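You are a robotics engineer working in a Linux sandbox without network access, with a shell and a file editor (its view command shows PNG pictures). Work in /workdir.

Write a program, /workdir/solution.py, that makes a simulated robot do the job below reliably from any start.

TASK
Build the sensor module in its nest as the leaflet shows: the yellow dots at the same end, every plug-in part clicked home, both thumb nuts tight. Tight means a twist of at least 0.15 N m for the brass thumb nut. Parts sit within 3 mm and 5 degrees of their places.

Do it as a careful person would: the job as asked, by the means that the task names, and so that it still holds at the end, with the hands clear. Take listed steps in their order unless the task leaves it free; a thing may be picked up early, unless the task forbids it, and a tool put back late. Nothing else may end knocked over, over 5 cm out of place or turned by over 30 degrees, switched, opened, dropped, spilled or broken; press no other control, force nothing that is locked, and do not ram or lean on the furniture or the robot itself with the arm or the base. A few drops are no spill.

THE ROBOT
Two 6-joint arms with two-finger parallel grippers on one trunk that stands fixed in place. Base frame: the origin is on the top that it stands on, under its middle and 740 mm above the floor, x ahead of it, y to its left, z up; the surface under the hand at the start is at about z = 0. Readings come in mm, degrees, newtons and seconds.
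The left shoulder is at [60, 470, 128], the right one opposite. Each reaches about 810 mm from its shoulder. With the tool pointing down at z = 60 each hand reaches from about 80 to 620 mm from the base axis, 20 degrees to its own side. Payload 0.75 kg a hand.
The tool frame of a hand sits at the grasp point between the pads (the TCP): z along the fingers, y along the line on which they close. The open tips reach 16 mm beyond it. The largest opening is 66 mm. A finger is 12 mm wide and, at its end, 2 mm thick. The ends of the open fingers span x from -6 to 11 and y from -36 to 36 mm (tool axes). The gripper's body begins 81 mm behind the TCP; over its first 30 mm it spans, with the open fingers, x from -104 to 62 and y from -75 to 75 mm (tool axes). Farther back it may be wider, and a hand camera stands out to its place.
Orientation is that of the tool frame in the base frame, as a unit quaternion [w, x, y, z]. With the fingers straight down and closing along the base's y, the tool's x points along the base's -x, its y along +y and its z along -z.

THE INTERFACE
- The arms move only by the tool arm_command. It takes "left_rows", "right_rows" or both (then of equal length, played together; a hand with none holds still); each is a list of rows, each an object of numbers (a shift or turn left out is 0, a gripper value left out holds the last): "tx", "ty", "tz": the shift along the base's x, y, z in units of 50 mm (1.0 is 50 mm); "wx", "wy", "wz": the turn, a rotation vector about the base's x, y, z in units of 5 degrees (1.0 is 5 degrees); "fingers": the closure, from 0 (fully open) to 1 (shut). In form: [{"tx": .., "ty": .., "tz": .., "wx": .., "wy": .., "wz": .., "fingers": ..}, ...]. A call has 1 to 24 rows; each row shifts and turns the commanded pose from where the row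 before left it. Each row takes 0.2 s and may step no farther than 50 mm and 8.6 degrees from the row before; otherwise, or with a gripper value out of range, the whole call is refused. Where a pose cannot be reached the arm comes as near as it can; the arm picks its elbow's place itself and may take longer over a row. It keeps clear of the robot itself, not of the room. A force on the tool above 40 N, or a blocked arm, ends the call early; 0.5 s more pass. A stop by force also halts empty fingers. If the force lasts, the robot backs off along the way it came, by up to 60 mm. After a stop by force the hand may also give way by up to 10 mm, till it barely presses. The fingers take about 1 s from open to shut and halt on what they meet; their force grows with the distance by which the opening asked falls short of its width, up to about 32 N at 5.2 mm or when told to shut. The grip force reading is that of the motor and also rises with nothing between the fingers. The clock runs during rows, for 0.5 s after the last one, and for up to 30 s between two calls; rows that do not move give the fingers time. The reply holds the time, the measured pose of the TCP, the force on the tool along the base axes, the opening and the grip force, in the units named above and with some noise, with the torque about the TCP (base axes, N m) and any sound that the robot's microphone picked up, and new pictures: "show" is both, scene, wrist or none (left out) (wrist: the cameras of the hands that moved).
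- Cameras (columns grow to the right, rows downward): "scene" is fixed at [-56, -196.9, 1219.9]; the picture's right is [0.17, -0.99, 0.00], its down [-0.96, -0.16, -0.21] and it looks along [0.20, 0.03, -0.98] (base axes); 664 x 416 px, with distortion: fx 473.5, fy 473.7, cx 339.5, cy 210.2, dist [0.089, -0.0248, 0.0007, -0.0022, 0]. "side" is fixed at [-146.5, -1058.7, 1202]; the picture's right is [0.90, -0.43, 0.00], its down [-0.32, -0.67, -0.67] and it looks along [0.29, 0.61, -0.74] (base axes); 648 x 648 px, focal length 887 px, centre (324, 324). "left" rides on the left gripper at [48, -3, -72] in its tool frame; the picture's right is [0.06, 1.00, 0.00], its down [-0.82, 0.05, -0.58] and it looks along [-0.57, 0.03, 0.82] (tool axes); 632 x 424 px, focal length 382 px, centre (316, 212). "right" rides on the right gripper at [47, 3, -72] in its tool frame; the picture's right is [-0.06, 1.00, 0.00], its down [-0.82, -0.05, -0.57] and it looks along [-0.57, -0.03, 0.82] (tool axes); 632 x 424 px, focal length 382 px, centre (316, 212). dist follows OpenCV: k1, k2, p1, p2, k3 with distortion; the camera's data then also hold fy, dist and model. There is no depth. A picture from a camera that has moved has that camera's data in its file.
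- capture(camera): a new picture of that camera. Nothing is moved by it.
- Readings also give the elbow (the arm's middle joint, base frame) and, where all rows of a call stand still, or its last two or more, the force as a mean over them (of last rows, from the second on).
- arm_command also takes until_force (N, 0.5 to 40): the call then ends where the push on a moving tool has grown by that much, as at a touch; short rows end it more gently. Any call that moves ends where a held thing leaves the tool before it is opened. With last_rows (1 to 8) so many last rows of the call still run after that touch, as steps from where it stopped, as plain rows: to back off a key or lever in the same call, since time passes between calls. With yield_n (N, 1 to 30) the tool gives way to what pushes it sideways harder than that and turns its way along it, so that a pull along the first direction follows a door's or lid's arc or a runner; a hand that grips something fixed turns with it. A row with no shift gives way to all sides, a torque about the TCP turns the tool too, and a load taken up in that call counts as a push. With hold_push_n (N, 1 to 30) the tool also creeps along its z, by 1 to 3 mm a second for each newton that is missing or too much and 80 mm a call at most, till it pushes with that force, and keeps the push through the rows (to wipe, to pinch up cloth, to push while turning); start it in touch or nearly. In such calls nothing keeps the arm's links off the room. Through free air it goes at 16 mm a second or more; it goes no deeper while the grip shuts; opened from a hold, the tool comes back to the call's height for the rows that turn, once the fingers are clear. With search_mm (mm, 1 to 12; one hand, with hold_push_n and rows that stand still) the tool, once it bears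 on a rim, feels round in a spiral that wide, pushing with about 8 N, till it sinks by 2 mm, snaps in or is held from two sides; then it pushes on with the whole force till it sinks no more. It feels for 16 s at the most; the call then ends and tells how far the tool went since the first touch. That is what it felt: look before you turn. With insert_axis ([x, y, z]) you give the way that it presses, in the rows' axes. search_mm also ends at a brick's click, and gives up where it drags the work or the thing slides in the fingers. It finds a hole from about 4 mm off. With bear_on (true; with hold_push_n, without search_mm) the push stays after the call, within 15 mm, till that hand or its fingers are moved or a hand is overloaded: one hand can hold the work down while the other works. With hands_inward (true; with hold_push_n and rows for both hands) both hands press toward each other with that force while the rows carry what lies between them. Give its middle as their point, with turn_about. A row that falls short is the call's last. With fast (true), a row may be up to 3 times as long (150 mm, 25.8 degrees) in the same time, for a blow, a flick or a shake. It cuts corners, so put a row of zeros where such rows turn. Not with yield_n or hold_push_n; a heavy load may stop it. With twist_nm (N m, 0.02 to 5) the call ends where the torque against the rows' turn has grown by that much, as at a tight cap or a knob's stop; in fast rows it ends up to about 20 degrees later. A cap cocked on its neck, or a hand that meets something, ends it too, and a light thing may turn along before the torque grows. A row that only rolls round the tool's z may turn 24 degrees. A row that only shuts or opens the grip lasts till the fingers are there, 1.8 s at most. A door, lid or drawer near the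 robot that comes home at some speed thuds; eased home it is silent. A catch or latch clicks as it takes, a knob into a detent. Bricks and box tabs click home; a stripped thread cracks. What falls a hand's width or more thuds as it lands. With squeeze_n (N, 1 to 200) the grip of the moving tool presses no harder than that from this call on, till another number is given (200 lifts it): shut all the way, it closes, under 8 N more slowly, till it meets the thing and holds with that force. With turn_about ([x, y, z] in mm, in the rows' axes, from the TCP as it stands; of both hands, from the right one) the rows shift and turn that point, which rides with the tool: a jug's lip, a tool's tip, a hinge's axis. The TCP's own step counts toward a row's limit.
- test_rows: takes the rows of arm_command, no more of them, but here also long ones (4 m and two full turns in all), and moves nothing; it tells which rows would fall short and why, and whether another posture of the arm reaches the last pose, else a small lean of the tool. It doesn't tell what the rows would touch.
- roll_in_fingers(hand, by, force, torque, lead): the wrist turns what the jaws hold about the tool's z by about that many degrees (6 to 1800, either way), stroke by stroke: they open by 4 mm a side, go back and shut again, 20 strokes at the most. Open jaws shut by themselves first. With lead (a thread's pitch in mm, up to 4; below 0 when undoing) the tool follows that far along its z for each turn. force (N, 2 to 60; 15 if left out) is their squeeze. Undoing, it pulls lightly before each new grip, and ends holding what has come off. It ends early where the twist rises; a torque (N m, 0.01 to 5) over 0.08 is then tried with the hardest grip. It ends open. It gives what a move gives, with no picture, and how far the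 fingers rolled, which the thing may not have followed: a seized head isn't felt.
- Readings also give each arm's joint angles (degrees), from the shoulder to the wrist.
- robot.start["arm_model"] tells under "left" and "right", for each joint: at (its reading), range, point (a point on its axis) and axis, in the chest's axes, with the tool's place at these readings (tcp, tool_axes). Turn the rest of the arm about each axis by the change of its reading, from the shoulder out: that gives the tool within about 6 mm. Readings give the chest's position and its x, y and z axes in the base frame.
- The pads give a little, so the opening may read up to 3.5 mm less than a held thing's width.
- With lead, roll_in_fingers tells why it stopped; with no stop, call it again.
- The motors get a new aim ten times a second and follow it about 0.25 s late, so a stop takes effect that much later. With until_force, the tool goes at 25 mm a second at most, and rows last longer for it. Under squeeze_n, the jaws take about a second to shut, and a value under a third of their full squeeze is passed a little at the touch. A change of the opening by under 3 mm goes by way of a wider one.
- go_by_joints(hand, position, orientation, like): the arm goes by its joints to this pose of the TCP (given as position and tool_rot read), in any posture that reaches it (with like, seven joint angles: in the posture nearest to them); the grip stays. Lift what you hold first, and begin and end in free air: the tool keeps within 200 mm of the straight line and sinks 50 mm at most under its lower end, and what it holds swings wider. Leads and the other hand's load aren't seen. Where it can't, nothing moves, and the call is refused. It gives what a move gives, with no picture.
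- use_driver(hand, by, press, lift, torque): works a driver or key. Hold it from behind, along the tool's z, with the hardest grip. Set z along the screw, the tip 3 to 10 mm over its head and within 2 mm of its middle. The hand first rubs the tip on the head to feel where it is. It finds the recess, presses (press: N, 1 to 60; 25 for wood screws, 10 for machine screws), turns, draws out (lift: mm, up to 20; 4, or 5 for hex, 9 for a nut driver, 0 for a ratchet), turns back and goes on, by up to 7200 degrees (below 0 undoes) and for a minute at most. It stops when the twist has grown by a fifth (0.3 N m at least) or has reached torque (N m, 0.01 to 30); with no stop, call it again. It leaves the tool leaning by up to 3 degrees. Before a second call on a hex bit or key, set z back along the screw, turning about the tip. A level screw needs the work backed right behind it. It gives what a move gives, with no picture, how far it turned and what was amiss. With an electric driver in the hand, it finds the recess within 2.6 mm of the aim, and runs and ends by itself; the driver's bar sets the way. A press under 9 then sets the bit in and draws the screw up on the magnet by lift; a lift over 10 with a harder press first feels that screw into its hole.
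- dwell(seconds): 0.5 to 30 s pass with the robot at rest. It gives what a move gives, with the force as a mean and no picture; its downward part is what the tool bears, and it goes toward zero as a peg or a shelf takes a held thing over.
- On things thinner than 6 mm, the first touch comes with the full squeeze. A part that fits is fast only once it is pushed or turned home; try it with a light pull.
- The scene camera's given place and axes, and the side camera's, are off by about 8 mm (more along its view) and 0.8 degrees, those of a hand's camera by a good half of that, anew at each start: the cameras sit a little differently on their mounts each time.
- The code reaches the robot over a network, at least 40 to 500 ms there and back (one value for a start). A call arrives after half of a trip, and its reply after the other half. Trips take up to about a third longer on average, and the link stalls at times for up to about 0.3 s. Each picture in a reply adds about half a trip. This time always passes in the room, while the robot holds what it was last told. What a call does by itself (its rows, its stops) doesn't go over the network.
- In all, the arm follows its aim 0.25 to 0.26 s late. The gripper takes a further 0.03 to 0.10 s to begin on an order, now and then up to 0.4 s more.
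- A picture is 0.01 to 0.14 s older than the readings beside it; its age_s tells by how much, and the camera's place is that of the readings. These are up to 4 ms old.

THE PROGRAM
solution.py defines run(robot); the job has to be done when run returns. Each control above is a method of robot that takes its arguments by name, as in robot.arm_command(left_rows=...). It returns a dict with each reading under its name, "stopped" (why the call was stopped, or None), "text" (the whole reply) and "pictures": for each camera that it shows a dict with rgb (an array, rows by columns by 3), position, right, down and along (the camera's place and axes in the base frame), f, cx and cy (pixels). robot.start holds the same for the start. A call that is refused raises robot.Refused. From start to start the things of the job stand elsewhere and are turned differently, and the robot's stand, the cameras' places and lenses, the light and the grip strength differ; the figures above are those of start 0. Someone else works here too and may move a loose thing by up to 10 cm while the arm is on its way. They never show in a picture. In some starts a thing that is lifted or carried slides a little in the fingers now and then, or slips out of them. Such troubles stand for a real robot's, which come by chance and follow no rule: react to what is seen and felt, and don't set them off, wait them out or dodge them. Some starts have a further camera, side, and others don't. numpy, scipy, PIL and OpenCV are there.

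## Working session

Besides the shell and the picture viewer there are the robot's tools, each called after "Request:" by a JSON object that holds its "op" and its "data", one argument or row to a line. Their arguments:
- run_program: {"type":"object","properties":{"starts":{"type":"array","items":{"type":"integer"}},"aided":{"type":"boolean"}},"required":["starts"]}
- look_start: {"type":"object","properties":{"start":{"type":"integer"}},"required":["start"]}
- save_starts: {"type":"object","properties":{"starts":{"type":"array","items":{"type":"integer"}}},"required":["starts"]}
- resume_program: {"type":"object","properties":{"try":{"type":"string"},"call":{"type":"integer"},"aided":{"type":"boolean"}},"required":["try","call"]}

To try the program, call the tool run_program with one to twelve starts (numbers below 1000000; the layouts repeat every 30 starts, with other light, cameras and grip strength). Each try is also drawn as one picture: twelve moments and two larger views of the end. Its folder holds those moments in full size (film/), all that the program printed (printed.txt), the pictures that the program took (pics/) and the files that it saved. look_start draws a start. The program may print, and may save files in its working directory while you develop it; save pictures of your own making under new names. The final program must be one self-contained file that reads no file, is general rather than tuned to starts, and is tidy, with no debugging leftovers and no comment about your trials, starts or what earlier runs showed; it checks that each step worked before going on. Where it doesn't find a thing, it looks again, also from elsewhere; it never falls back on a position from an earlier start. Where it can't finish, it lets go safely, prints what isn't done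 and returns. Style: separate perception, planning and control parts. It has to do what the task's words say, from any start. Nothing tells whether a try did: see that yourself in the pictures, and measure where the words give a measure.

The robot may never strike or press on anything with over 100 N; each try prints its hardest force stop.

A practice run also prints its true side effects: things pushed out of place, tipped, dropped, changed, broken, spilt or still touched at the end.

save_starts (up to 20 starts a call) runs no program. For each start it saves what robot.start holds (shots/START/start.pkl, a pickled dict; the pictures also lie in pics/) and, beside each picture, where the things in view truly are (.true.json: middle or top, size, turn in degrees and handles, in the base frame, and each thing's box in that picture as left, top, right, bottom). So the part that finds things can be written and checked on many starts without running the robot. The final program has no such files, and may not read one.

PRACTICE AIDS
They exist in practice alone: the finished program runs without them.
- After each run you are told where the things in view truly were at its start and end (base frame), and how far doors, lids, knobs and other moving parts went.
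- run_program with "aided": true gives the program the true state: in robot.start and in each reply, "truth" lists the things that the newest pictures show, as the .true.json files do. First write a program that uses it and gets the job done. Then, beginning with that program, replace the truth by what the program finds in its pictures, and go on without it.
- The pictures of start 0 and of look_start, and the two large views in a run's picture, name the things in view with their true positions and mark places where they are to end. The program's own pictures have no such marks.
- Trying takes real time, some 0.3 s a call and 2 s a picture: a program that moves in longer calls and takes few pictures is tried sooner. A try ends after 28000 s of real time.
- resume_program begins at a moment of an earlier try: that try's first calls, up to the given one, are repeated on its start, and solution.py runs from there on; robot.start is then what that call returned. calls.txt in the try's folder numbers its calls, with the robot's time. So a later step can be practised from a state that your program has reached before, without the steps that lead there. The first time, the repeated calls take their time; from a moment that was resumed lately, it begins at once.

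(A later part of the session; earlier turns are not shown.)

```bash
cd /workdir && cat src/a_geometry.py src/b1_solid.py src/b2_models.py
```

```text
import itertools
from dataclasses import dataclass, field

import cv2
import numpy as np
from scipy import ndimage
from scipy.optimize import least_squares
from scipy.spatial.transform import Rotation

# =============================================================================
# Geometry: poses are 4 x 4 matrices, lengths are in mm, angles in degrees
# =============================================================================

X, Y, Z = np.eye(3)


def turn(vector):
    """The rotation matrix of a rotation vector."""
    return cv2.Rodrigues(np.radians(np.asarray(vector, float)))[0]


def turn_vector(matrix):
    return Rotation.from_matrix(matrix).as_rotvec(degrees=True)


def pose(position=(0, 0, 0), rotation=None):
    result = np.eye(4)
    result[:3, 3] = position
    if rotation is not None:
        result[:3, :3] = rotation
    return result


def flat_pose(x, y, z, yaw):
    return pose((x, y, z), turn(Z * yaw))


def twist_pose(twist):
    """The pose for a shift (first three numbers) and a rotation vector (last three)."""
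    return pose(twist[:3], turn(twist[3:]))


def inverse(frame):
    return pose(-frame[:3, :3].T @ frame[:3, 3], frame[:3, :3].T)


def apply(frame, points):
    return np.asarray(points, float) @ frame[:3, :3].T + frame[:3, 3]


def shifted(frame, shift):
    return pose(shift) @ frame


def difference(target, frame):
    """Shift and rotation vector, in the outer axes, that lead from frame to target."""
    return np.r_[target[:3, 3] - frame[:3, 3], turn_vector(target[:3, :3] @ frame[:3, :3].T)]


def stepped(frame, step):
    """The frame after a shift and a turn about its own origin, both in the outer axes."""
    return pose(frame[:3, 3] + step[:3], turn(step[3:]) @ frame[:3, :3])


def norm(vector):
    return float(np.linalg.norm(vector))


def unit(vectors):
    vectors = np.asarray(vectors, float)
    return vectors / np.maximum(np.linalg.norm(vectors, axis=-1, keepdims=True), 1e-9)


def angle_between(a, b):
    return float(np.degrees(np.arccos(np.clip(unit(a) @ unit(b), -1, 1))))


def heading(vector):
    return float(np.degrees(np.arctan2(vector[1], vector[0])))


def wrapped(angle, period=360.0):
    return (angle + period / 2) % period - period / 2


def tool_down(yaw=0.0, pitch=0.0, roll=0.0):
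    """A tool orientation: pointing down, then tipped ahead (pitch) and aside (roll), then turned."""
    return turn(Z * yaw) @ turn(Y * -pitch) @ turn(X * roll) @ np.diag([-1.0, 1.0, -1.0])
# =============================================================================
# Shapes: things are unions of boxes and upright cylinders
# =============================================================================

BENCH = (95, 128, 160)


@dataclass
class Piece:
    centre: tuple
    half: tuple
    colour: tuple
    round: bool = False
    gloss: bool = False
    traced: bool = True


def box(length, width, bottom, top, colour, x=0.0, y=0.0, **flags):
    return Piece((x, y, (bottom + top) / 2), (length / 2, width / 2, (top - bottom) / 2), colour, **flags)


def cylinder(diameter, bottom, top, colour, x=0.0, y=0.0, **flags):
    return box(diameter, diameter, bottom, top, colour, x, y, round=True, **flags)


def moved(pieces, shift):
    return [Piece(tuple(np.add(p.centre, shift)), p.half, p.colour, p.round, p.gloss, p.traced) for p in pieces]


class Solid:
    def __init__(self, pieces):
        self.pieces = pieces
        self.centre = np.array([p.centre for p in pieces], float)
        self.half = np.array([p.half for p in pieces], float)
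        self.colour = np.array([p.colour for p in pieces], float)
        self.round = np.array([p.round for p in pieces])
        self.gloss = np.array([p.gloss for p in pieces])
        self.low, self.high = (self.centre - self.half).min(0), (self.centre + self.half).max(0)
        self.middle = (self.low + self.high) / 2

    def cast(self, eye, rays):
        """Depth, piece number and surface normal where rays from the eye enter the solid."""
        rays = np.where(np.abs(rays) < 1e-9, 1e-9, rays).astype(np.float32)
        start = (eye - self.centre).astype(np.float32)
        middle = -start / rays[:, None]
        span = self.half.astype(np.float32) / np.abs(rays[:, None])
        enter, leave = middle - span, middle + span
        if self.round.any():
            flat = start[self.round, :2].astype(float)
            square = (rays[:, :2].astype(float) ** 2).sum(1, keepdims=True)
            closest = -(rays[:, :2] @ flat.T) / square
            chord = closest ** 2 - ((flat ** 2).sum(1) - self.half[self.round, 0] ** 2) / square
            chord = np.where(chord > 0, np.sqrt(np.abs(chord)), -1.0)
            enter[:, self.round, :2] = (closest - chord)[..., None]
            leave[:, self.round, :2] = (closest + chord)[..., None]
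        depth = enter.max(2)
        depth[(depth > leave.min(2)) | (depth < 0)] = np.inf
        piece = depth.argmin(1)
        rows = np.arange(len(rays))
        depth = depth[rows, piece]
        face = enter[rows, piece].argmax(1)
        normal = -np.eye(3)[face] * np.sign(rays)
        mantle = self.round[piece] & (face < 2) & np.isfinite(depth)
        normal[mantle] = unit((start[piece[mantle]] + depth[mantle, None] * rays[mantle]) * [1, 1, 0])
        return depth, piece, normal

    def edges(self, eye, spacing):
        """Points, directions and piece numbers along the edges, `spacing` radians apart for the eye."""
        points, tangents, numbers = [], [], []
        for number, piece in enumerate(self.pieces):
            if not piece.traced:
                continue
            centre, half = self.centre[number], self.half[number]
            gap = spacing * max(norm(np.maximum(np.abs(eye - centre) - half, 0)), 40.0)
            for where, way in (cylinder_edges if piece.round else box_edges)(eye - centre, half, gap):
                points.append(centre + where)
                tangents.append(np.broadcast_to(way, where.shape))
                numbers.append(np.full(len(where), number))
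        return np.concatenate(points), np.concatenate(tangents), np.concatenate(numbers)

    def distance(self, points):
        """How far points lie outside the solid (below zero inside)."""
        offset = np.abs(np.asarray(points)[:, None] - self.centre)
        offset[:, self.round, 0] = np.hypot(offset[:, self.round, 0], offset[:, self.round, 1])
        offset -= self.half
        offset[:, self.round, 1] = -1e3
        return (np.linalg.norm(offset.clip(0), axis=2) + offset.max(2).clip(max=0)).min(1)


def spaced(half, gap):
    count = int(2 * half / gap + 0.3)
    return (np.arange(count) - (count - 1) / 2) * (2 * half / (count + 0.5))


def box_edges(eye, half, gap):
    facing = np.where(np.abs(eye) > half, np.sign(eye), 0)
    for axis in range(3):
        a, b = (axis + 1) % 3, (axis + 2) % 3
        steps = spaced(half[axis], gap)
        for side_a, side_b in itertools.product((-1, 1), repeat=2):
            thin_twin = any(half[k] < 0.3 and side != facing[k] for k, side in ((a, side_a), (b, side_b)))
            if (facing[a] == side_a or facing[b] == side_b) and not thin_twin:
                where = np.zeros((len(steps), 3))
                where[:, axis], where[:, a], where[:, b] = steps, side_a * half[a], side_b * half[b]
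                yield where, np.eye(3)[axis]


def cylinder_edges(eye, half, gap):
    angles = np.linspace(0, 2 * np.pi, max(6, int(2 * np.pi * half[0] / gap)), endpoint=False)
    ring = np.stack([np.cos(angles), np.sin(angles), 0 * angles], 1)
    for end in ((-1, 1) if half[2] > 0.3 else (np.sign(eye[2]),)):
        yield half[0] * ring + end * half[2] * Z, np.cross(Z, ring)
    distance = np.hypot(eye[0], eye[1])
    if distance > half[0]:
        for side in (-1, 1):
            angle = np.arctan2(eye[1], eye[0]) + side * np.arccos(half[0] / distance)
            yield half[0] * np.array([np.cos(angle), np.sin(angle), 0]) + spaced(half[2], gap)[:, None] * Z, Z
# =============================================================================
# Shapes: the things of the job. The module's x runs from the yellow dot to the far end
# =============================================================================

PLATE_TOP = 5.0
HOUSING_TOP = PLATE_TOP + 22.0
POST_TOP, STUD_TOP = HOUSING_TOP + 21.5, HOUSING_TOP + 19.6
POSTS = [(x, y) for x in (-83.0, 83.0) for y in (-15.0, 15.0)]
STUDS = (-132.5, 132.5)
SPACER_HEIGHT, PCB, SOCKET_TOP, NOSE = 14.0, 1.6, 8.6, 6.0
EAR = 3.0
TRAY_TOP, HOLDER_TOP = 8.0, 15.0

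BLACK, SLATE, STEEL, WHITE = (40, 40, 42), (64, 64, 66), (170, 170, 172), (212, 212, 207)
HOUSING_GREY, DOT, GREEN, BRASS = (140, 152, 152), (220, 182, 36), (60, 160, 90), (170, 135, 40)
CARD_COLOURS = {"red card": (185, 50, 45), "blue card": (45, 85, 190), "yellow card": (218, 178, 36)}

# kind, place along the board, outer size and colour
SOCKETS = [("plug", -66.5, 13.8, 29.5, (40, 130, 65)), ("fuse", -47.5, 8.4, 24.7, (50, 50, 52)),
           ("fuse", -28.5, 8.4, 24.7, (50, 50, 52)), ("relay", -9.5, 15.0, 29.0, (195, 195, 190)),
           ("red card", 9.5, 8.9, 28.8, (180, 45, 42)), ("blue card", 28.5, 8.9, 28.8, (45, 85, 185)),
           ("yellow card", 47.5, 8.9, 28.8, (210, 170, 30)), ("plug", 66.5, 13.8, 29.5, (40, 130, 65))]
# place on the tray and outer size
HOLDERS = [(0, 0, 28.8, 8.9), (0, 50, 24.7, 8.4), (0, 100, 28.8, 8.9), (0, 150, 29.5, 14.0),
           (60, 0, 24.7, 8.4), (60, 50, 29.5, 14.5), (60, 100, 29.5, 14.5), (60, 150, 28.8, 8.9)]


def nest_shape():
    top = HOUSING_TOP
    pieces = [box(350, 99.5, 0, PLATE_TOP, (200, 200, 203), gloss=True),
              box(194.4, 56.6, PLATE_TOP, top, HOUSING_GREY), box(296, 41.2, PLATE_TOP, top - 0.01, HOUSING_GREY),
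              box(194.4, 56.5, top, top + 0.05, (55, 55, 55)), box(189, 51.1, top, top + 0.1, HOUSING_GREY),
              cylinder(14.7, top, top + 0.05, DOT, -111.1)]
    pieces += [cylinder(3.9, top, POST_TOP, (75, 85, 90), x, y) for x, y in POSTS]
    pieces += [cylinder(5.8, top, STUD_TOP, (70, 75, 80), x, gloss=True, traced=False) for x in STUDS]
    pieces += [box(17, 17, top - 19, top - 3, STEEL, x, -37.5, gloss=True, traced=False) for x in (46, 77)]
    for end in (-1, 1):
        pieces.append(box(11, 29.4, PLATE_TOP, PLATE_TOP + 10, BLACK, end * 154.3))
        for side in (-1, 1):
            pieces += [box(34.4, 11.7, PLATE_TOP, PLATE_TOP + 10, BLACK, end * 122.6, side * 27.8),
                       cylinder(7.5, PLATE_TOP, PLATE_TOP + 3, BLACK, end * 165.1, side * 40)]
    return Solid(pieces)


def board_shape():
    pieces = [box(180, 45.8, 0, PCB, (40, 90, 52), gloss=True), cylinder(12.4, PCB, PCB + 0.05, DOT, -82.3)]
    pieces += [cylinder(5.2, PCB, PCB + 0.05, (90, 110, 130), x, y) for x, y in POSTS]
    return Solid(pieces + [box(length, width, PCB, SOCKET_TOP, colour, x) for _, x, length, width, colour in SOCKETS])


def cover_shape():
    pieces = [box(194.4, 57.2, 0, 55, (115, 130, 132), gloss=True), box(296.5, 40.3, 0, EAR, (108, 128, 142), gloss=True)]
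    for end, x in zip((-1, 1), STUDS):
        pieces += [cylinder(7.5, EAR, EAR + 0.05, BENCH, x), box(23.5, 16.5, 55, 55.05, WHITE, end * 82)]
    return Solid(pieces)


def tray_shape():
    pieces = [box(209, 218.6, 0, TRAY_TOP, SLATE, 74.7, 75.3)]
    pieces += [cylinder(3.5, TRAY_TOP, 16, BLACK, 112, y) for y in (0, 50, 100, 150)]
    return Solid(pieces + [box(length, width, TRAY_TOP, HOLDER_TOP, SLATE, x, y) for x, y, length, width in HOLDERS])


def card_shape(colour):
    return Solid([box(6.7, 27.7, 25, 31, colour), box(3, 27.7, NOSE + 1, 25, colour),
                  box(3, 23, 0, NOSE + 1, colour, traced=False), box(6, 22, 11, 22, BLACK, traced=False)])


def plug_shape():
    pieces = [box(13, 28, NOSE, 23, GREEN), box(7.2, 23.4, 0, NOSE, GREEN)]
    for y in (-9.6, -3.2, 3.2, 9.6):
        pieces += [cylinder(4.4, 23, 23.05, STEEL, 0, y, gloss=True), box(13.1, 4, 10, 15, (45, 50, 48), 0, y)]
    return Solid(pieces)


def bored(pieces, diameter, height, colour):
    return Solid(pieces + [cylinder(diameter, z - 0.05, z + 0.05, colour) for z in (0, height)])


SHAPES = {
    "nest": nest_shape(), "board": board_shape(), "cover": cover_shape(), "tray": tray_shape(), "plug": plug_shape(),
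    "relay": Solid([box(13.9, 28, 9, 31, WHITE), box(13.9, 28, NOSE, 9, BLACK), box(8, 22.6, 0, NOSE, BLACK)]),
    "fuse": Solid([box(8.4, 26, NOSE, 25, (205, 115, 35))]
                  + [box(2, 6.2, 0, NOSE, STEEL, 0, y, gloss=True) for y in (-6, 6)]),
    "nut": bored([cylinder(23.8, 6, 15.8, BRASS, gloss=True), cylinder(13.6, 0, 6, BRASS, gloss=True)], 6.6, 15.8, (30, 20, 10)),
    "spacer": bored([cylinder(12, 0, SPACER_HEIGHT, WHITE)], 4.5, SPACER_HEIGHT, (50, 55, 60)),
    **{kind: card_shape(colour) for kind, colour in CARD_COLOURS.items()},
}
```

```bash
cd /workdir && cat src/c1_fit.py src/c2_hand.py
```

```text
# =============================================================================
# Perception: fitting a solid's outline to the edges in a picture
# =============================================================================

class View:
    """A pinhole picture with the camera's pose; `hidden` marks what the fingers cover."""

    def __init__(self, rgb, frame, focal, centre):
        self.rgb, self.frame, self.focal = rgb, frame, focal
        self.centre = np.asarray(centre, float) - 0.5
        self.smooth = cv2.GaussianBlur(rgb.astype(np.float32), (0, 0), 0.7)
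        self.hidden = np.zeros(rgb.shape[:2], bool)

    @property
    def eye(self):
        return self.frame[:3, 3]

    def depth(self, points):
        return (np.asarray(points, float) - self.eye) @ self.frame[:3, 2]

    def project(self, points):
        local = (np.asarray(points, float) - self.eye) @ self.frame[:3, :3]
        return local[..., :2] / np.maximum(local[..., 2:], 1.0) * self.focal + self.centre

    def rays(self, pixels):
        """The directions of sight, scaled to unit depth."""
        flat = (np.asarray(pixels, float) - self.centre) / self.focal
        return np.concatenate([flat, np.ones_like(flat[..., :1])], -1) @ self.frame[:3, :3].T

    def at_height(self, pixels, height):
        rays = self.rays(pixels)
        return self.eye + rays * ((height - self.eye[2]) / np.minimum(rays[..., 2:], -1e-3))

    def sees(self, pixels, border=3):
        rows, columns = self.hidden.shape
        u, v = np.moveaxis(np.round(pixels).astype(int), -1, 0)
        inside = (u >= border) & (u < columns - border) & (v >= border) & (v < rows - border)
        return inside & ~self.hidden[v.clip(0, rows - 1), u.clip(0, columns - 1)]

    def colours(self, pixels):
        maps = np.asarray(pixels, np.float32).reshape(-1, pixels.shape[-2], 2)
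        values = cv2.remap(self.smooth, maps, None, cv2.INTER_LINEAR, borderMode=cv2.BORDER_REPLICATE)
        return values.reshape(*pixels.shape[:-1], 3)


def cast(things, eye, rays):
    """Depth, shaded colour, gloss and thing number of what each ray meets first."""
    depth = np.full(len(rays), np.inf)
    colour = np.tile(np.array(BENCH, float), (len(rays), 1))
    gloss = np.zeros(len(rays), bool)
    owner = np.full(len(rays), -1)
    for number, (solid, frame) in enumerate(things):
        hit, piece, normal = solid.cast(apply(inverse(frame), eye), rays @ frame[:3, :3])
        nearer = hit < depth
        shade = 0.6 + 0.4 * (normal[nearer] @ frame[2, :3]).clip(0, 1)
        depth[nearer], owner[nearer] = hit[nearer], number
        colour[nearer] = solid.colour[piece[nearer]] * shade[:, None]
        gloss[nearer] = solid.gloss[piece[nearer]]
    return depth, colour, gloss, owner


def contrast(after, before):
    """A colour step as brightness and (weighted) hue terms that don't depend on the lighting."""
    step = np.log((after + 20) / (before + 20))
    brightness = step.mean(-1, keepdims=True)
    return np.concatenate([brightness, 2.5 * (step - brightness)], -1)


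@dataclass
class Outline:
    """Points on a thing's visible edges, with the colour step expected across each."""
    points: np.ndarray
    pixels: np.ndarray
    normals: np.ndarray
    steps: np.ndarray
    gloss: np.ndarray
    pieces: np.ndarray


def image_normals(view, points, tangents):
    along = unit(view.project(points + 0.1 * tangents) - view.project(points))
    return along[:, ::-1] * [1, -1]


def outline(view, solid, frame, others=(), spacing=5.0):
    """The edges of a solid that should show in the view, with the other things around it."""
    eye = apply(inverse(frame), view.eye)
    points, tangents, pieces = solid.edges(eye, spacing / view.focal)
    world = apply(frame, points)
    pixels = view.project(world)
    keep = view.sees(pixels) & (view.depth(world) > 20)
    points, pieces, world, pixels = points[keep], pieces[keep], world[keep], pixels[keep]
    normals = image_normals(view, world, tangents[keep] @ frame[:3, :3].T)
    things = [(solid, frame), *others]
    probes = np.concatenate([pixels, pixels + 1.5 * normals, pixels - 1.5 * normals])
    depth, colour, gloss, _ = cast(things, view.eye, view.rays(probes))
    colour, gloss = colour.reshape(3, -1, 3), gloss.reshape(3, -1)
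    steps = contrast(colour[1], colour[2])
    gloss = gloss[1] | gloss[2]
    steps[gloss, 0] *= 0.3
    keep = (depth[:len(pixels)] > view.depth(world) - 0.3) & (np.linalg.norm(steps, axis=1) > 0.2)
    return Outline(points[keep], pixels[keep], normals[keep], steps[keep], gloss[keep], pieces[keep])


def edge_candidates(view, line, reach, count=4):
    """For each outline point, the offsets of the best matching edges across it and their quality."""
    offsets = np.arange(-reach - 3, reach + 4)
    tangents = line.normals[:, None, ::-1] * [-1, 1]
    across = line.pixels[:, None] + offsets[:, None] * line.normals[:, None]
    profile = sum(view.colours(across + aside * tangents) for aside in (-1.5, 0, 1.5)) / 3
    trust = np.ones_like(line.steps)
    trust[line.gloss, 0] = 0.3
    size = np.linalg.norm(line.steps, axis=1, keepdims=True)
    way = line.steps / size
    channel = way[:, :1] * trust[:, :1] / 3 + 2.5 * way[:, 1:]
    signal = np.einsum("nsc,nc->ns", profile, channel / (profile.mean(1) + 20))
    slope = signal[:, 2:] - signal[:, :-2]
    before, at, after = slope[:, 1:-3], slope[:, 2:-2], slope[:, 3:-1]
    steps = contrast(profile[:, 5:-1], profile[:, 1:-5]) * trust[:, None]
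    matched = np.einsum("nsc,nc->ns", steps, way).clip(0)
    quality = (matched / (0.6 * size)).clip(0, 1) * (matched / (np.linalg.norm(steps, axis=2) + 0.03)) ** 2
    quality *= (at >= before) & (at > after) & view.sees(across[:, 3:-3])
    quality *= np.sqrt((at / (at.max(1, keepdims=True) + 1e-6)).clip(0, 1) * 0.8 + 0.2)
    place = offsets[3:-3] + (0.5 * (before - after) / np.minimum(before - 2 * at + after, -1e-6)).clip(-1, 1)
    best = np.argsort(-quality, axis=1)[:, :count]
    return np.take_along_axis(place, best, 1), np.take_along_axis(quality, best, 1)


@dataclass
class Fit:
    """A fitted pose, the share of its outline that the picture confirms, and how well it is known."""
    frame: np.ndarray
    support: float = 0.0
    count: int = 0
    information: np.ndarray = field(default_factory=lambda: np.zeros((6, 6)))


def align(view, trace, frame, spread, pivot, reaches):
    """Moves a pose until the outline that `trace` gives for it lies on the picture's edges.

    `spread` tells how far the pose may be off, as shifts and turns in the frame `pivot`.
    """
    twist, prior = np.zeros(6), np.diag(1 / np.square(np.asarray(spread, float)))
    local = inverse(pivot) @ frame
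    fit = Fit(frame)
    for reach in reaches:
        line = trace(pivot @ twist_pose(twist) @ local, max(4.0, reach / 2))
        if len(line.points) < 8:
            return Fit(frame)
        places, quality = edge_candidates(view, line, reach)
        points = apply(local, line.points)

        def offsets(at):
            return ((view.project(apply(pivot @ twist_pose(at), points)) - line.pixels) * line.normals).sum(1)

        jacobian = np.stack([offsets(twist + 0.01 * axis) - offsets(twist) for axis in np.eye(6)], 1) / 0.01
        for width in np.geomspace(reach / 1.5, max(0.8, reach / 6), 7):
            misses = places - offsets(twist)[:, None]
            weights = quality ** 2 * np.exp(-0.5 * (misses / width) ** 2)
            weights /= weights.sum(1, keepdims=True) + 0.15
            weights /= 4 * max(width, 1.0) ** 2
            information = jacobian.T * weights.sum(1) @ jacobian
            twist = twist + np.linalg.solve(information + prior, jacobian.T @ (weights * misses).sum(1) - prior @ twist)
        near = np.exp(-0.5 * ((places - offsets(twist)[:, None]) / 1.3) ** 2)
        fit = Fit(pivot @ twist_pose(twist) @ local, float((quality * near).max(1).mean()), len(points), information)
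    return fit


def fit_solid(view, solid, frame, spread, pivot=None, others=(), reaches=(12, 6, 4)):
    if pivot is None:
        pivot = pose(apply(frame, solid.middle))
    return align(view, lambda at, spacing: outline(view, solid, at, others, spacing), frame, spread, pivot, reaches)


def search(view, line, reach, turns=(0,)):
    """The swing about the eye that brings an outline, up to `reach` pixels off, onto the picture."""
    if len(line.points) < 8:
        return np.eye(4)
    shrink = 3
    span = reach // shrink + 1
    small = cv2.resize(view.smooth, None, fx=1 / shrink, fy=1 / shrink, interpolation=cv2.INTER_AREA)
    small = contrast(cv2.GaussianBlur(small, (0, 0), 0.8), 0.0)
    slopes = 3 * np.concatenate(np.gradient(small, axis=(1, 0)), 2)
    slopes[cv2.resize(view.hidden.astype(np.uint8), slopes.shape[1::-1]) > 0] = 0
    pad = 2 * span + 20
    slopes = np.pad(slopes, ((pad, pad), (pad, pad), (0, 0)))
    chosen = slice(None, None, len(line.points) // 250 + 1)
    steps = line.steps[chosen] / (line.steps[chosen] ** 2).sum(1, keepdims=True)
    middle = line.pixels.mean(0)
    best = -1.0, np.zeros(2), 0.0
    for angle in turns:
        spin = turn(Z * angle)[:2, :2]
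        cells = np.round(((line.pixels[chosen] - middle) @ spin.T + middle - 1) / shrink).astype(int) + pad
        score = np.zeros((2 * span + 1, 2 * span + 1), np.float32)
        for (u, v), normal, step in zip(cells, line.normals[chosen] @ spin.T, steps):
            window = slopes[v - span:v + span + 1, u - span:u + span + 1]
            if window.shape[:2] == score.shape:
                score += (window @ np.outer(normal, step).ravel().astype(np.float32)).clip(0, 0.7)
        if score.max() > best[0]:
            best = score.max(), (np.array(np.unravel_index(score.argmax(), score.shape))[::-1] - span) * shrink, angle
    was, now = unit(view.rays(middle)), unit(view.rays(middle + best[1]))
    swing = turn(unit(np.cross(was, now)) * angle_between(was, now)) @ turn(was * best[2])
    return pose(view.eye, swing) @ pose(-view.eye)
# =============================================================================
# Perception: the fingers in the hand camera's picture
# =============================================================================

TIP = 16.0
TIP_SPAN = (-1.05, 8.75)
PAD_X = sum(TIP_SPAN) / 2


def finger_corners(width, side, back):
    """The corners of a finger's cross section, `back` mm behind its tip, in the tool frame."""
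    far, near = TIP_SPAN[0] - 0.366 * back, TIP_SPAN[1] + 0.2 * back
    inner, outer = width / 2 - 0.12 + 0.102 * back, width / 2 + 2.02 + 0.437 * back
    return np.array([[x, side * y, TIP - back] for x in (far, near) for y in (inner, outer)])


def finger_outline(view, frame, width):
    points, tangents = [], []
    for side in (1, -1):
        tip, base = finger_corners(width, side, 0), finger_corners(width, side, 50)
        for begin, end, shares in ((base[0], tip[0], np.linspace(0, 0.97, 36)),
                                   (tip[0], tip[2], np.linspace(0.15, 0.85, 10)),
                                   (tip[3], base[3], np.linspace(0.03, 0.7, 30))):
            points.append(begin + shares[:, None] * (end - begin))
            tangents.append(np.tile(side * unit(end - begin), (len(shares), 1)))
    points, tangents = np.concatenate(points), np.concatenate(tangents)
    pixels = view.project(apply(frame, points))
    normals = image_normals(view, apply(frame, points), tangents @ frame[:3, :3].T)
    keep = view.sees(pixels, 6)
    steps = np.tile(contrast(np.array(BENCH, float), np.array([30.0, 32, 36])) * [1, 0.3, 0.3, 0.3], (keep.sum(), 1))
    return Outline(points[keep], pixels[keep], normals[keep], steps, np.zeros(keep.sum(), bool), None)


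def fit_mount(view, width, doubt=1.0):
    """The camera's true pose in the tool frame, from the fingers' outline in a view given in that frame."""
    spread = doubt * np.array([4, 3, 4, 0.3, 0.3, 0.3])
    fit = align(view, lambda at, _: finger_outline(view, at, width), np.eye(4), spread,
                pose(view.eye), (40, 20, 8, 4) if doubt >= 1 else (8, 4))
    fit.frame = inverse(fit.frame) @ view.frame
    return fit


def hide_fingers(view, tool, width, margin=3):
    mask = np.zeros(view.hidden.shape, np.uint8)
    for side in (1, -1):
        near, far = finger_corners(width, side, 0), finger_corners(width, side, 66)
        knuckle = [[x, side * (width / 2 + y), z] for x in (20, 33.5) for y in (5, 34) for z in (-36, -52)]
        for corners in (np.vstack([near, far]), np.vstack([knuckle, far])):
            pixels = view.project(apply(tool, corners)).clip(-5000, 5000)
            cv2.fillConvexPoly(mask, cv2.convexHull(np.round(pixels).astype(np.int32)), 1)
    view.hidden = cv2.dilate(mask, np.ones((2 * margin + 1, 2 * margin + 1), np.uint8)) > 0


def camera_frame(picture):
    axes = np.array([picture["right"], picture["down"], picture["along"]]).T
    return pose(picture["position"], Rotation.from_matrix(axes).as_matrix())


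class Shot:
    """A hand camera's picture with the readings that go with it."""

    def __init__(self, arm, picture, reading, width):
        self.arm, self.picture, self.reading, self.width = arm, picture, reading, width

    @property
    def tool(self):
        return self.arm.kinematics.forward(self.reading + self.arm.offsets)

    def view_from(self, frame):
        picture = self.picture
        return View(picture["rgb"] * self.arm.gain, frame, picture["f"], (picture["cx"], picture["cy"]))

    def view(self):
        """The picture as seen from where the camera is now believed to have been."""
        view = self.view_from(self.tool @ self.arm.mount)
        hide_fingers(view, self.tool, self.width)
        return view


def calibrate_camera(arm, shots):
    """Sets an arm's white balance from the bench's blue and its camera's mount from the fingers."""
    pixels = np.concatenate([shot.picture["rgb"][::6, ::6].reshape(-1, 3) for shot in shots]).astype(float)
    red, green, blue = pixels.T + 1
    bench = (blue > 1.3 * red) & (green > 1.1 * red) & (blue > 1.05 * green) & (blue > 70)
    if bench.sum() > 500:
        arm.gain = (BENCH / np.median(pixels[bench], axis=0)).astype(np.float32)
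    fits = sorted((fit_mount(shot.view_from(arm.given_mount), shot.width) for shot in shots), key=lambda fit: -fit.support)
    steps = [difference(fit.frame, arm.given_mount) for fit in fits[:5] if fit.support > 0.75 * fits[0].support]
    arm.mount = stepped(arm.given_mount, np.median(steps, axis=0))
```

```bash
cd /workdir && cat src/c3_layout.py src/c4_calibration.py src/d_kinematics.py src/e1_arm.py
```

```text
# =============================================================================
# Perception: colours, and the large things as seen from above
# =============================================================================

AREA_LOW, AREA_HIGH = np.array([-200.0, -860.0]), np.array([800.0, 860.0])


def colour_masks(rgb):
    """Sorts white-balanced colours into the classes that the things of the job have."""
    hue, saturation, value = np.moveaxis(cv2.cvtColor(rgb.astype(np.float32), cv2.COLOR_RGB2HSV), -1, 0)
    vivid = (saturation > 0.42) & (saturation * value > 22)
    blue = (hue > 195) & (hue < 245)
    return {"bench": blue & (saturation > 0.27) & (saturation < 0.62) & (value > 62),
            "dark": (value < 105) & (saturation < 0.25),
            "light": (value >= 105) & (saturation < 0.25),
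            "clear": (hue > 150) & (hue < 235) & (saturation > 0.05) & (saturation < 0.3) & (value > 85),
            "white": (value >= 112) & (saturation < 0.2),
            "red": vivid & ((hue < 14) | (hue > 340)),
            "orange": vivid & (hue >= 14) & (hue < 36),
            "yellow": vivid & (hue >= 36) & (hue < 70),
            "green": (saturation > 0.3) & (saturation * value > 16) & (hue > 100) & (hue < 170),
            "blue": blue & (hue > 214) & (saturation > 0.62) & (value > 70)}


class Mosaic:
    """The share of the views that show each colour class at each place of a level plane."""

    CELL = 4.0

    def __init__(self, views, height):
        xs, ys = (np.arange(low, high, self.CELL) for low, high in zip(AREA_LOW, AREA_HIGH))
        self.points = np.stack([*np.meshgrid(xs, ys, indexing="ij"), np.full((len(xs), len(ys)), float(height))], -1)
        self.share, total = {}, np.full(self.points.shape[:2], 1e-6)
        for view in views:
            pixels = view.project(self.points)
            steepness = -unit(self.points - view.eye)[..., 2]
            weight = view.sees(pixels) * (view.depth(self.points) > 20) * steepness ** 4
            total += weight
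            for name, mask in colour_masks(view.colours(pixels)).items():
                self.share[name] = self.share.get(name, 0) + weight * mask
        self.share = {name: (share / total).astype(np.float32) for name, share in self.share.items()}
        self.seen = total > 1e-3

    def rectangles(self, inside, outside, length, width, count=3):
        """The likeliest places and turns of a rectangle of one look on a ground of another."""
        reach = int((np.hypot(length, width) / 2 + 24) / self.CELL)
        grid = np.stack(np.meshgrid(*[np.arange(-reach, reach + 1) * self.CELL] * 2, indexing="ij"), -1)
        yaws, scores = np.arange(0, 180, 5), []
        for yaw in yaws:
            beyond = (np.abs(grid @ turn(Z * yaw)[:2, :2]) - [length / 2, width / 2]).max(-1)
            core, ring = beyond < 0, (beyond > 4) & (beyond < 24)
            scores.append(sum(cv2.filter2D(field, -1, (kernel / kernel.sum()).astype(np.float32), borderType=0)
                              for field, kernel in ((inside, core), (outside, ring))))
        best, found = np.max(scores, 0), []
        for _ in range(count):
            cell = np.unravel_index(best.argmax(), best.shape)
            found.append(flat_pose(*self.points[cell][:2], 0, yaws[np.argmax([score[cell] for score in scores])]))
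            best[np.linalg.norm(self.points - self.points[cell], axis=2) < length / 2] = -np.inf
        return found


def coverage(view, solid, frame):
    """How much of a thing's top the view has in sight, in pixels."""
    grid = np.stack(np.meshgrid(*np.linspace(solid.low, solid.high, 9).T[:2], solid.high[2]), -1).reshape(-1, 3)
    points = apply(frame, grid)
    depth = view.depth(points)
    return float((view.sees(view.project(points)) * (depth > 20) / np.maximum(depth, 250)).mean() * view.focal)


def locate(view, solid, frame, others=(), reach=70, spread=(15, 15, 15, 5, 5, 5), turns=range(-8, 9, 2)):
    """Fits a thing whose place in the picture is only roughly known."""
    frame = search(view, outline(view, solid, frame, others, 7), reach, turns) @ frame
    return fit_solid(view, solid, frame, spread, others=others, reaches=(14, 8, 5, 4))


# kind: height at which it is looked for, its colours, the size of that patch, the turns that it may have
LARGE = {"nest": (12, ("light",), 350, 100, (0, 180)), "tray": (8, ("dark",), 209, 219, (0, 90, 180, 270)),
         "board": (4, ("green",), 180, 46, (0, 180)), "cover": (30, ("clear",), 230, 66, (0,))}


def find_large(kind, views, taken=()):
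    """The best fit of a large thing and the view that gave it, leaving out the places of things already found."""
    height, colours, length, width, turns = LARGE[kind]
    solid, mosaic = SHAPES[kind], Mosaic(views, height)
    inside = sum(mosaic.share[name] for name in colours)
    for other, frame in taken:
        local = apply(inverse(frame), mosaic.points)[..., :2]
        inside[((local > other.low[:2] - 5) & (local < other.high[:2] + 5)).all(-1)] = 0
    best = Fit(np.eye(4)), None
    for place in mosaic.rectangles(inside, mosaic.share["bench"] - inside, length, width):
        for yaw in turns:
            frame = place @ flat_pose(0, 0, 0, yaw) @ pose(-solid.middle * [1, 1, 0])
            view = max(views, key=lambda view: coverage(view, solid, frame))
            fit = locate(view, solid, frame, reach=45)
            if fit.count > 100 and fit.support > best[0].support:
                best = fit, view
        if best[0].support > 0.55:
            break
    return best
# =============================================================================
# Perception: the joints' true zeros, from views of the nest
# =============================================================================

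def levelled(frame):
    return flat_pose(*frame[:2, 3], 0, heading(frame[:3, 0]))


class Calibration:
    """Finds the joint offsets of both arms, and the nest's place, that make all views of it agree."""

    OFFSET_SPREAD = np.array([1.2, 0.4, 0.4, 2.5, 2.5, 2.5])
    VIEW_SPREAD = np.array([0.5, 0.5, 0.6, 0.35, 0.35, 0.12])

    def __init__(self, arms):
        self.arms, self.sightings, self.nest = arms, [], None

    def add(self, shot, fit):
        """Takes in a fit of the nest made with the present offsets."""
        middle = fit.frame @ pose(SHAPES["nest"].middle)
        doubt = np.linalg.inv(fit.information + 1e-4 * np.eye(6)) + np.diag(self.VIEW_SPREAD ** 2)
        self.sightings.append((shot, inverse(shot.tool) @ middle, np.linalg.cholesky(np.linalg.inv(doubt)).T))
        if self.nest is None:
            self.nest = levelled(fit.frame)

    def misses(self, unknowns):
        offsets = dict(zip(self.arms, unknowns[:12].reshape(2, 6)))
        middle = flat_pose(*unknowns[12:14], 0, unknowns[14]) @ pose(SHAPES["nest"].middle)
        rows = [weights @ difference(shot.arm.kinematics.forward(shot.reading + offsets[shot.arm]) @ seen, middle)
                for shot, seen, weights in self.sightings]
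        return np.concatenate(rows + [offset / self.OFFSET_SPREAD for offset in offsets.values()])

    def solve(self):
        start = np.r_[self.arms[0].offsets, self.arms[1].offsets, self.nest[:2, 3], heading(self.nest[:3, 0])]
        start = least_squares(self.misses, start, max_nfev=6).x
        unknowns = least_squares(self.misses, start, loss="soft_l1", f_scale=2.0, max_nfev=8).x
        self.arms[0].offsets, self.arms[1].offsets = unknowns[:12].reshape(2, 6)
        self.nest = flat_pose(*unknowns[12:14], 0, unknowns[14])
# =============================================================================
# Planning: the arm's kinematics
# =============================================================================

JOINTS = [0, 1, 3, 4, 5, 6]


class Kinematics:
    """One arm as its motors read it: waist, shoulder, elbow and a roll-pitch-roll wrist."""

    def __init__(self, start, side):
        model = start["arm_model"][side]
        points = np.array(model["point"])[JOINTS]
        at = np.array(model["at"])[JOINTS]
        way = float(np.sign(model["axis"][0][2]))
        self.signs = np.array([way, 1, 1, way, 1, way])
        self.shoulder = points[1] + np.round(start["chest position"])
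        upper = points[2] - points[1]
        self.upper = norm(upper)
        self.crank = float(np.degrees(np.arcsin(
            upper @ turn(Z * way * at[0])[:, 0] / self.upper))) - at[1]
        self.fore = norm(points[4] - points[2])
        self.hand = norm(np.array(model["tcp"]) - points[4])
        self.limits = np.array(model["range"])[JOINTS] + [3.0, -3.0]
        self.limits[2] = 12.0, 146.0
        self.limits[4, 0] = 14.0

    def chain(self, joints):
        """The elbow's and the wrist's place, the joints' axes and the tool's pose."""
        q = np.asarray(joints) * self.signs
        waist = turn(Z * q[0])
        elbow = self.shoulder + self.upper * (waist @ turn(Y * (q[1] + self.crank))[:, 2])
        fore = waist @ turn(Y * (q[1] + q[2]))
        wrist = elbow + self.fore * fore[:, 2]
        rolled = fore @ turn(Z * q[3])
        rotation = rolled @ turn(Y * q[4]) @ turn(Z * q[5])
        axes = np.array([Z, waist[:, 1], waist[:, 1], fore[:, 2], rolled[:, 1], rotation[:, 2]])
        tool = pose(wrist + self.hand * rotation[:, 2], rotation)
        return elbow, wrist, axes * self.signs[:, None], tool

    def forward(self, joints):
        return self.chain(joints)[3]

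    def jacobian(self, joints):
        """The tool's shift (mm) and turn (degrees) for a degree at each joint."""
        elbow, wrist, axes, tool = self.chain(joints)
        levers = tool[:3, 3] - np.array([self.shoulder, self.shoulder, elbow, wrist, wrist, wrist])
        return np.vstack([np.radians(np.cross(axes, levers)).T, axes.T])

    def solve(self, tool, slack=0.0):
        """The elbow-up joint angles for a pose, or None if it lies out of reach."""
        wrist = tool[:3, 3] - self.hand * tool[:3, 2] - self.shoulder
        cosine = (wrist @ wrist - self.upper ** 2 - self.fore ** 2) / (2 * self.upper * self.fore)
        if abs(cosine) > 1:
            return None
        bend = np.arccos(cosine)
        lean = np.arctan2(np.hypot(wrist[0], wrist[1]), wrist[2]) - np.arctan2(
            self.fore * np.sin(bend), self.upper + self.fore * cosine)
        waist = heading(wrist)
        rest = (turn(Z * waist) @ turn(Y * np.degrees(lean + bend))).T @ tool[:3, :3]
        joints = self.signs * [
            waist, np.degrees(lean) - self.crank, np.degrees(bend) + self.crank,
            heading(rest[:, 2]), angle_between(rest[:, 2], Z), heading([-rest[2, 0], rest[2, 1]])]
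        return joints if self.room(joints) >= -slack else None

    def room(self, joints):
        """How far the nearest joint is from its limit."""
        return float(min((joints - self.limits[:, 0]).min(), (self.limits[:, 1] - joints).min()))

    def weight(self, joints):
        """The torque (N m) that the links' weight puts on each joint."""
        elbow, wrist, axes, tool = self.chain(joints)
        pivots = np.array([self.shoulder, self.shoulder, elbow, wrist, wrist, wrist])
        links = ((0.3 * self.shoulder + 0.7 * elbow, 7.7, 2), ((elbow + wrist) / 2, 7.2, 4),
                 (wrist + tool[:3, :3] @ [-5, 0, 75], 7.4, 6))
        torques = np.zeros(6)
        for centre, load, count in links:
            levers = (centre - pivots[:count]) / 1000
            torques[:count] += load * (axes[:count, 1] * levers[:, 0] - axes[:count, 0] * levers[:, 1])
        return torques
# =============================================================================
# Control: one arm
# =============================================================================

class Setback(Exception):
    """A step didn't work; it may be tried again."""


OPEN = 66.0
ROW_KEYS, ROW_UNITS = ("tx", "ty", "tz", "wx", "wy", "wz"), np.array([50.0, 50, 50, 5, 5, 5])


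def rotation_of(quaternion):
    return Rotation.from_quat(np.roll(quaternion, -1)).as_matrix()


class Arm:
    """Moves an arm by its true joint angles, making up for its sag and its joints' friction."""

    SAG = np.array([0, -0.16, -0.095, -0.8, -0.8, 0])
    SAG_BASE = np.array([0, -0.27, 0, 0, 0, 0])
    FRICTION = np.array([0.15, 0.3, 0.35, 0.13, 0.18, 0.15])
    FRICTION_UNDER_LOAD = np.array([0, 0.11, 0, 0, 0, 0])
    STIFFNESS = np.array([0.75, 4.6, 4.0, 0.18, 0.65, 0.18])

    def __init__(self, robot, side):
        self.robot, self.side = robot, side
        self.kinematics = Kinematics(robot.start, side)
        self.offsets, self.bias = np.zeros(6), np.zeros(6)
        self.command, self.gain = None, np.ones(3, np.float32)
        self.take(robot.start)
        self.given_mount = self.mount = inverse(self.read_pose()) @ camera_frame(self.reply["pictures"][side])

    def take(self, reply):
        """Keeps a reply's readings; the tool's place is read more finely than the joints are."""
        self.reply, self.width = reply, reply[self.side + "_width"]
        joints = np.array(reply[self.side + "_joint angles"])[JOINTS]
        levers = self.kinematics.jacobian(joints)[:3]
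        miss = reply[self.side + "_position"] - self.kinematics.forward(joints)[:3, 3]
        self.reading = joints + levers.T @ np.linalg.solve(levers @ levers.T + 3 * np.eye(3), miss)

    def read_pose(self):
        return pose(self.reply[self.side + "_position"], rotation_of(self.reply[self.side + "_tool_rot"]))

    @property
    def joints(self):
        return self.reading + self.offsets

    @property
    def tool(self):
        return self.kinematics.forward(self.joints)

    def solve(self, tool):
        joints = self.kinematics.solve(tool, slack=2.0)
        if joints is None:
            raise Setback(f"the {self.side} arm can't reach {tool[:3, 3].round()}")
        return joints

    def shot(self):
        """The newest picture of the hand's camera."""
        if self.side not in (self.reply.get("pictures") or {}):
            self.take(self.robot.capture(camera=self.side))
        return Shot(self, self.reply["pictures"][self.side], self.reading, self.width)

    def anchor(self):
        """Gives the arm a commanded pose that is known here; the hand must be in free air."""
        command = self.aim(self.joints, 0)
        target = self.kinematics.forward(command)
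        orientation = np.roll(Rotation.from_matrix(target[:3, :3]).as_quat(), 1)
        self.take(self.robot.go_by_joints(hand=self.side, position=target[:3, 3].tolist(),
                                          orientation=orientation.tolist(), like=self.reply[self.side + "_joint angles"]))
        self.command, self.bias = command, np.zeros(6)

    def aim(self, joints, ways, force=None):
        """The command that brings the joints there, moving the given ways and exerting a force."""
        weight = self.kinematics.weight(joints)
        command = joints - self.offsets + self.bias + self.SAG_BASE + self.SAG * weight
        if force is not None:
            torques = np.degrees(self.kinematics.jacobian(joints)[:3].T @ force) / 1000
            command = command + torques / self.STIFFNESS
        return command + ways * (self.FRICTION + self.FRICTION_UNDER_LOAD * np.abs(weight))

    def rows_to(self, commands, stride):
        rows, last = [], self.command
        for command in commands:
            for count in itertools.count(1):
                frames = [self.kinematics.forward(joints) for joints in np.linspace(last, command, count + 1)]
                steps = [difference(after, before) for before, after in zip(frames, frames[1:])]
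                if all(norm(step[:3]) <= stride and norm(step[3:]) <= 8.4 for step in steps):
                    break
            rows += [dict(zip(ROW_KEYS, (step / ROW_UNITS).tolist())) for step in steps]
            last = command
        return rows

    def play(self, rows, look=False, **options):
        """Plays rows; returns all that the robot said meanwhile."""
        text = ""
        for first in range(0, len(rows), 24):
            show = "wrist" if look and first + 24 >= len(rows) else "none"
            self.take(self.robot.arm_command(**{self.side + "_rows": rows[first:first + 24]}, show=show, **options))
            text += self.reply["text"]
            if self.reply["stopped"] or "out of reach" in self.reply["text"]:
                self.command = None
                raise Setback(f"the {self.side} arm stopped: {self.reply['stopped'] or 'out of reach'}")
        return text

    def send(self, commands, opening=None, stride=48.0, rest=0, **options):
        rows = self.rows_to(commands, stride) + [{"tx": 0.0}] * rest
        if opening is not None:
            rows[0] = {**rows[0], "fingers": 1 - opening / OPEN}
        self.command = commands[-1]
        return self.play(rows, **options)

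    def travel(self, path, **options):
        """Follows a path of joint angles."""
        self.bias = np.zeros(6)
        ways = np.sign(np.diff([self.joints, *path], axis=0))
        return self.send([self.aim(joints, way) for joints, way in zip(path, ways)], **options)

    def step(self, target, **options):
        """A short, exact move: joints that are there already get their command midway in their friction."""
        joints = self.solve(target)
        ways = np.sign(joints - self.joints) * (np.abs(joints - self.joints) > 0.03)
        middle = (self.joints + joints) / 2
        text = self.send([self.aim(middle, ways), self.aim(joints, ways)], **options)
        self.bias += 0.5 * np.abs(ways) * (joints - self.joints).clip(-0.5, 0.5)
        return text

    def grip(self, opening, **options):
        return self.play([{"fingers": 1 - opening / OPEN}], **options)
```

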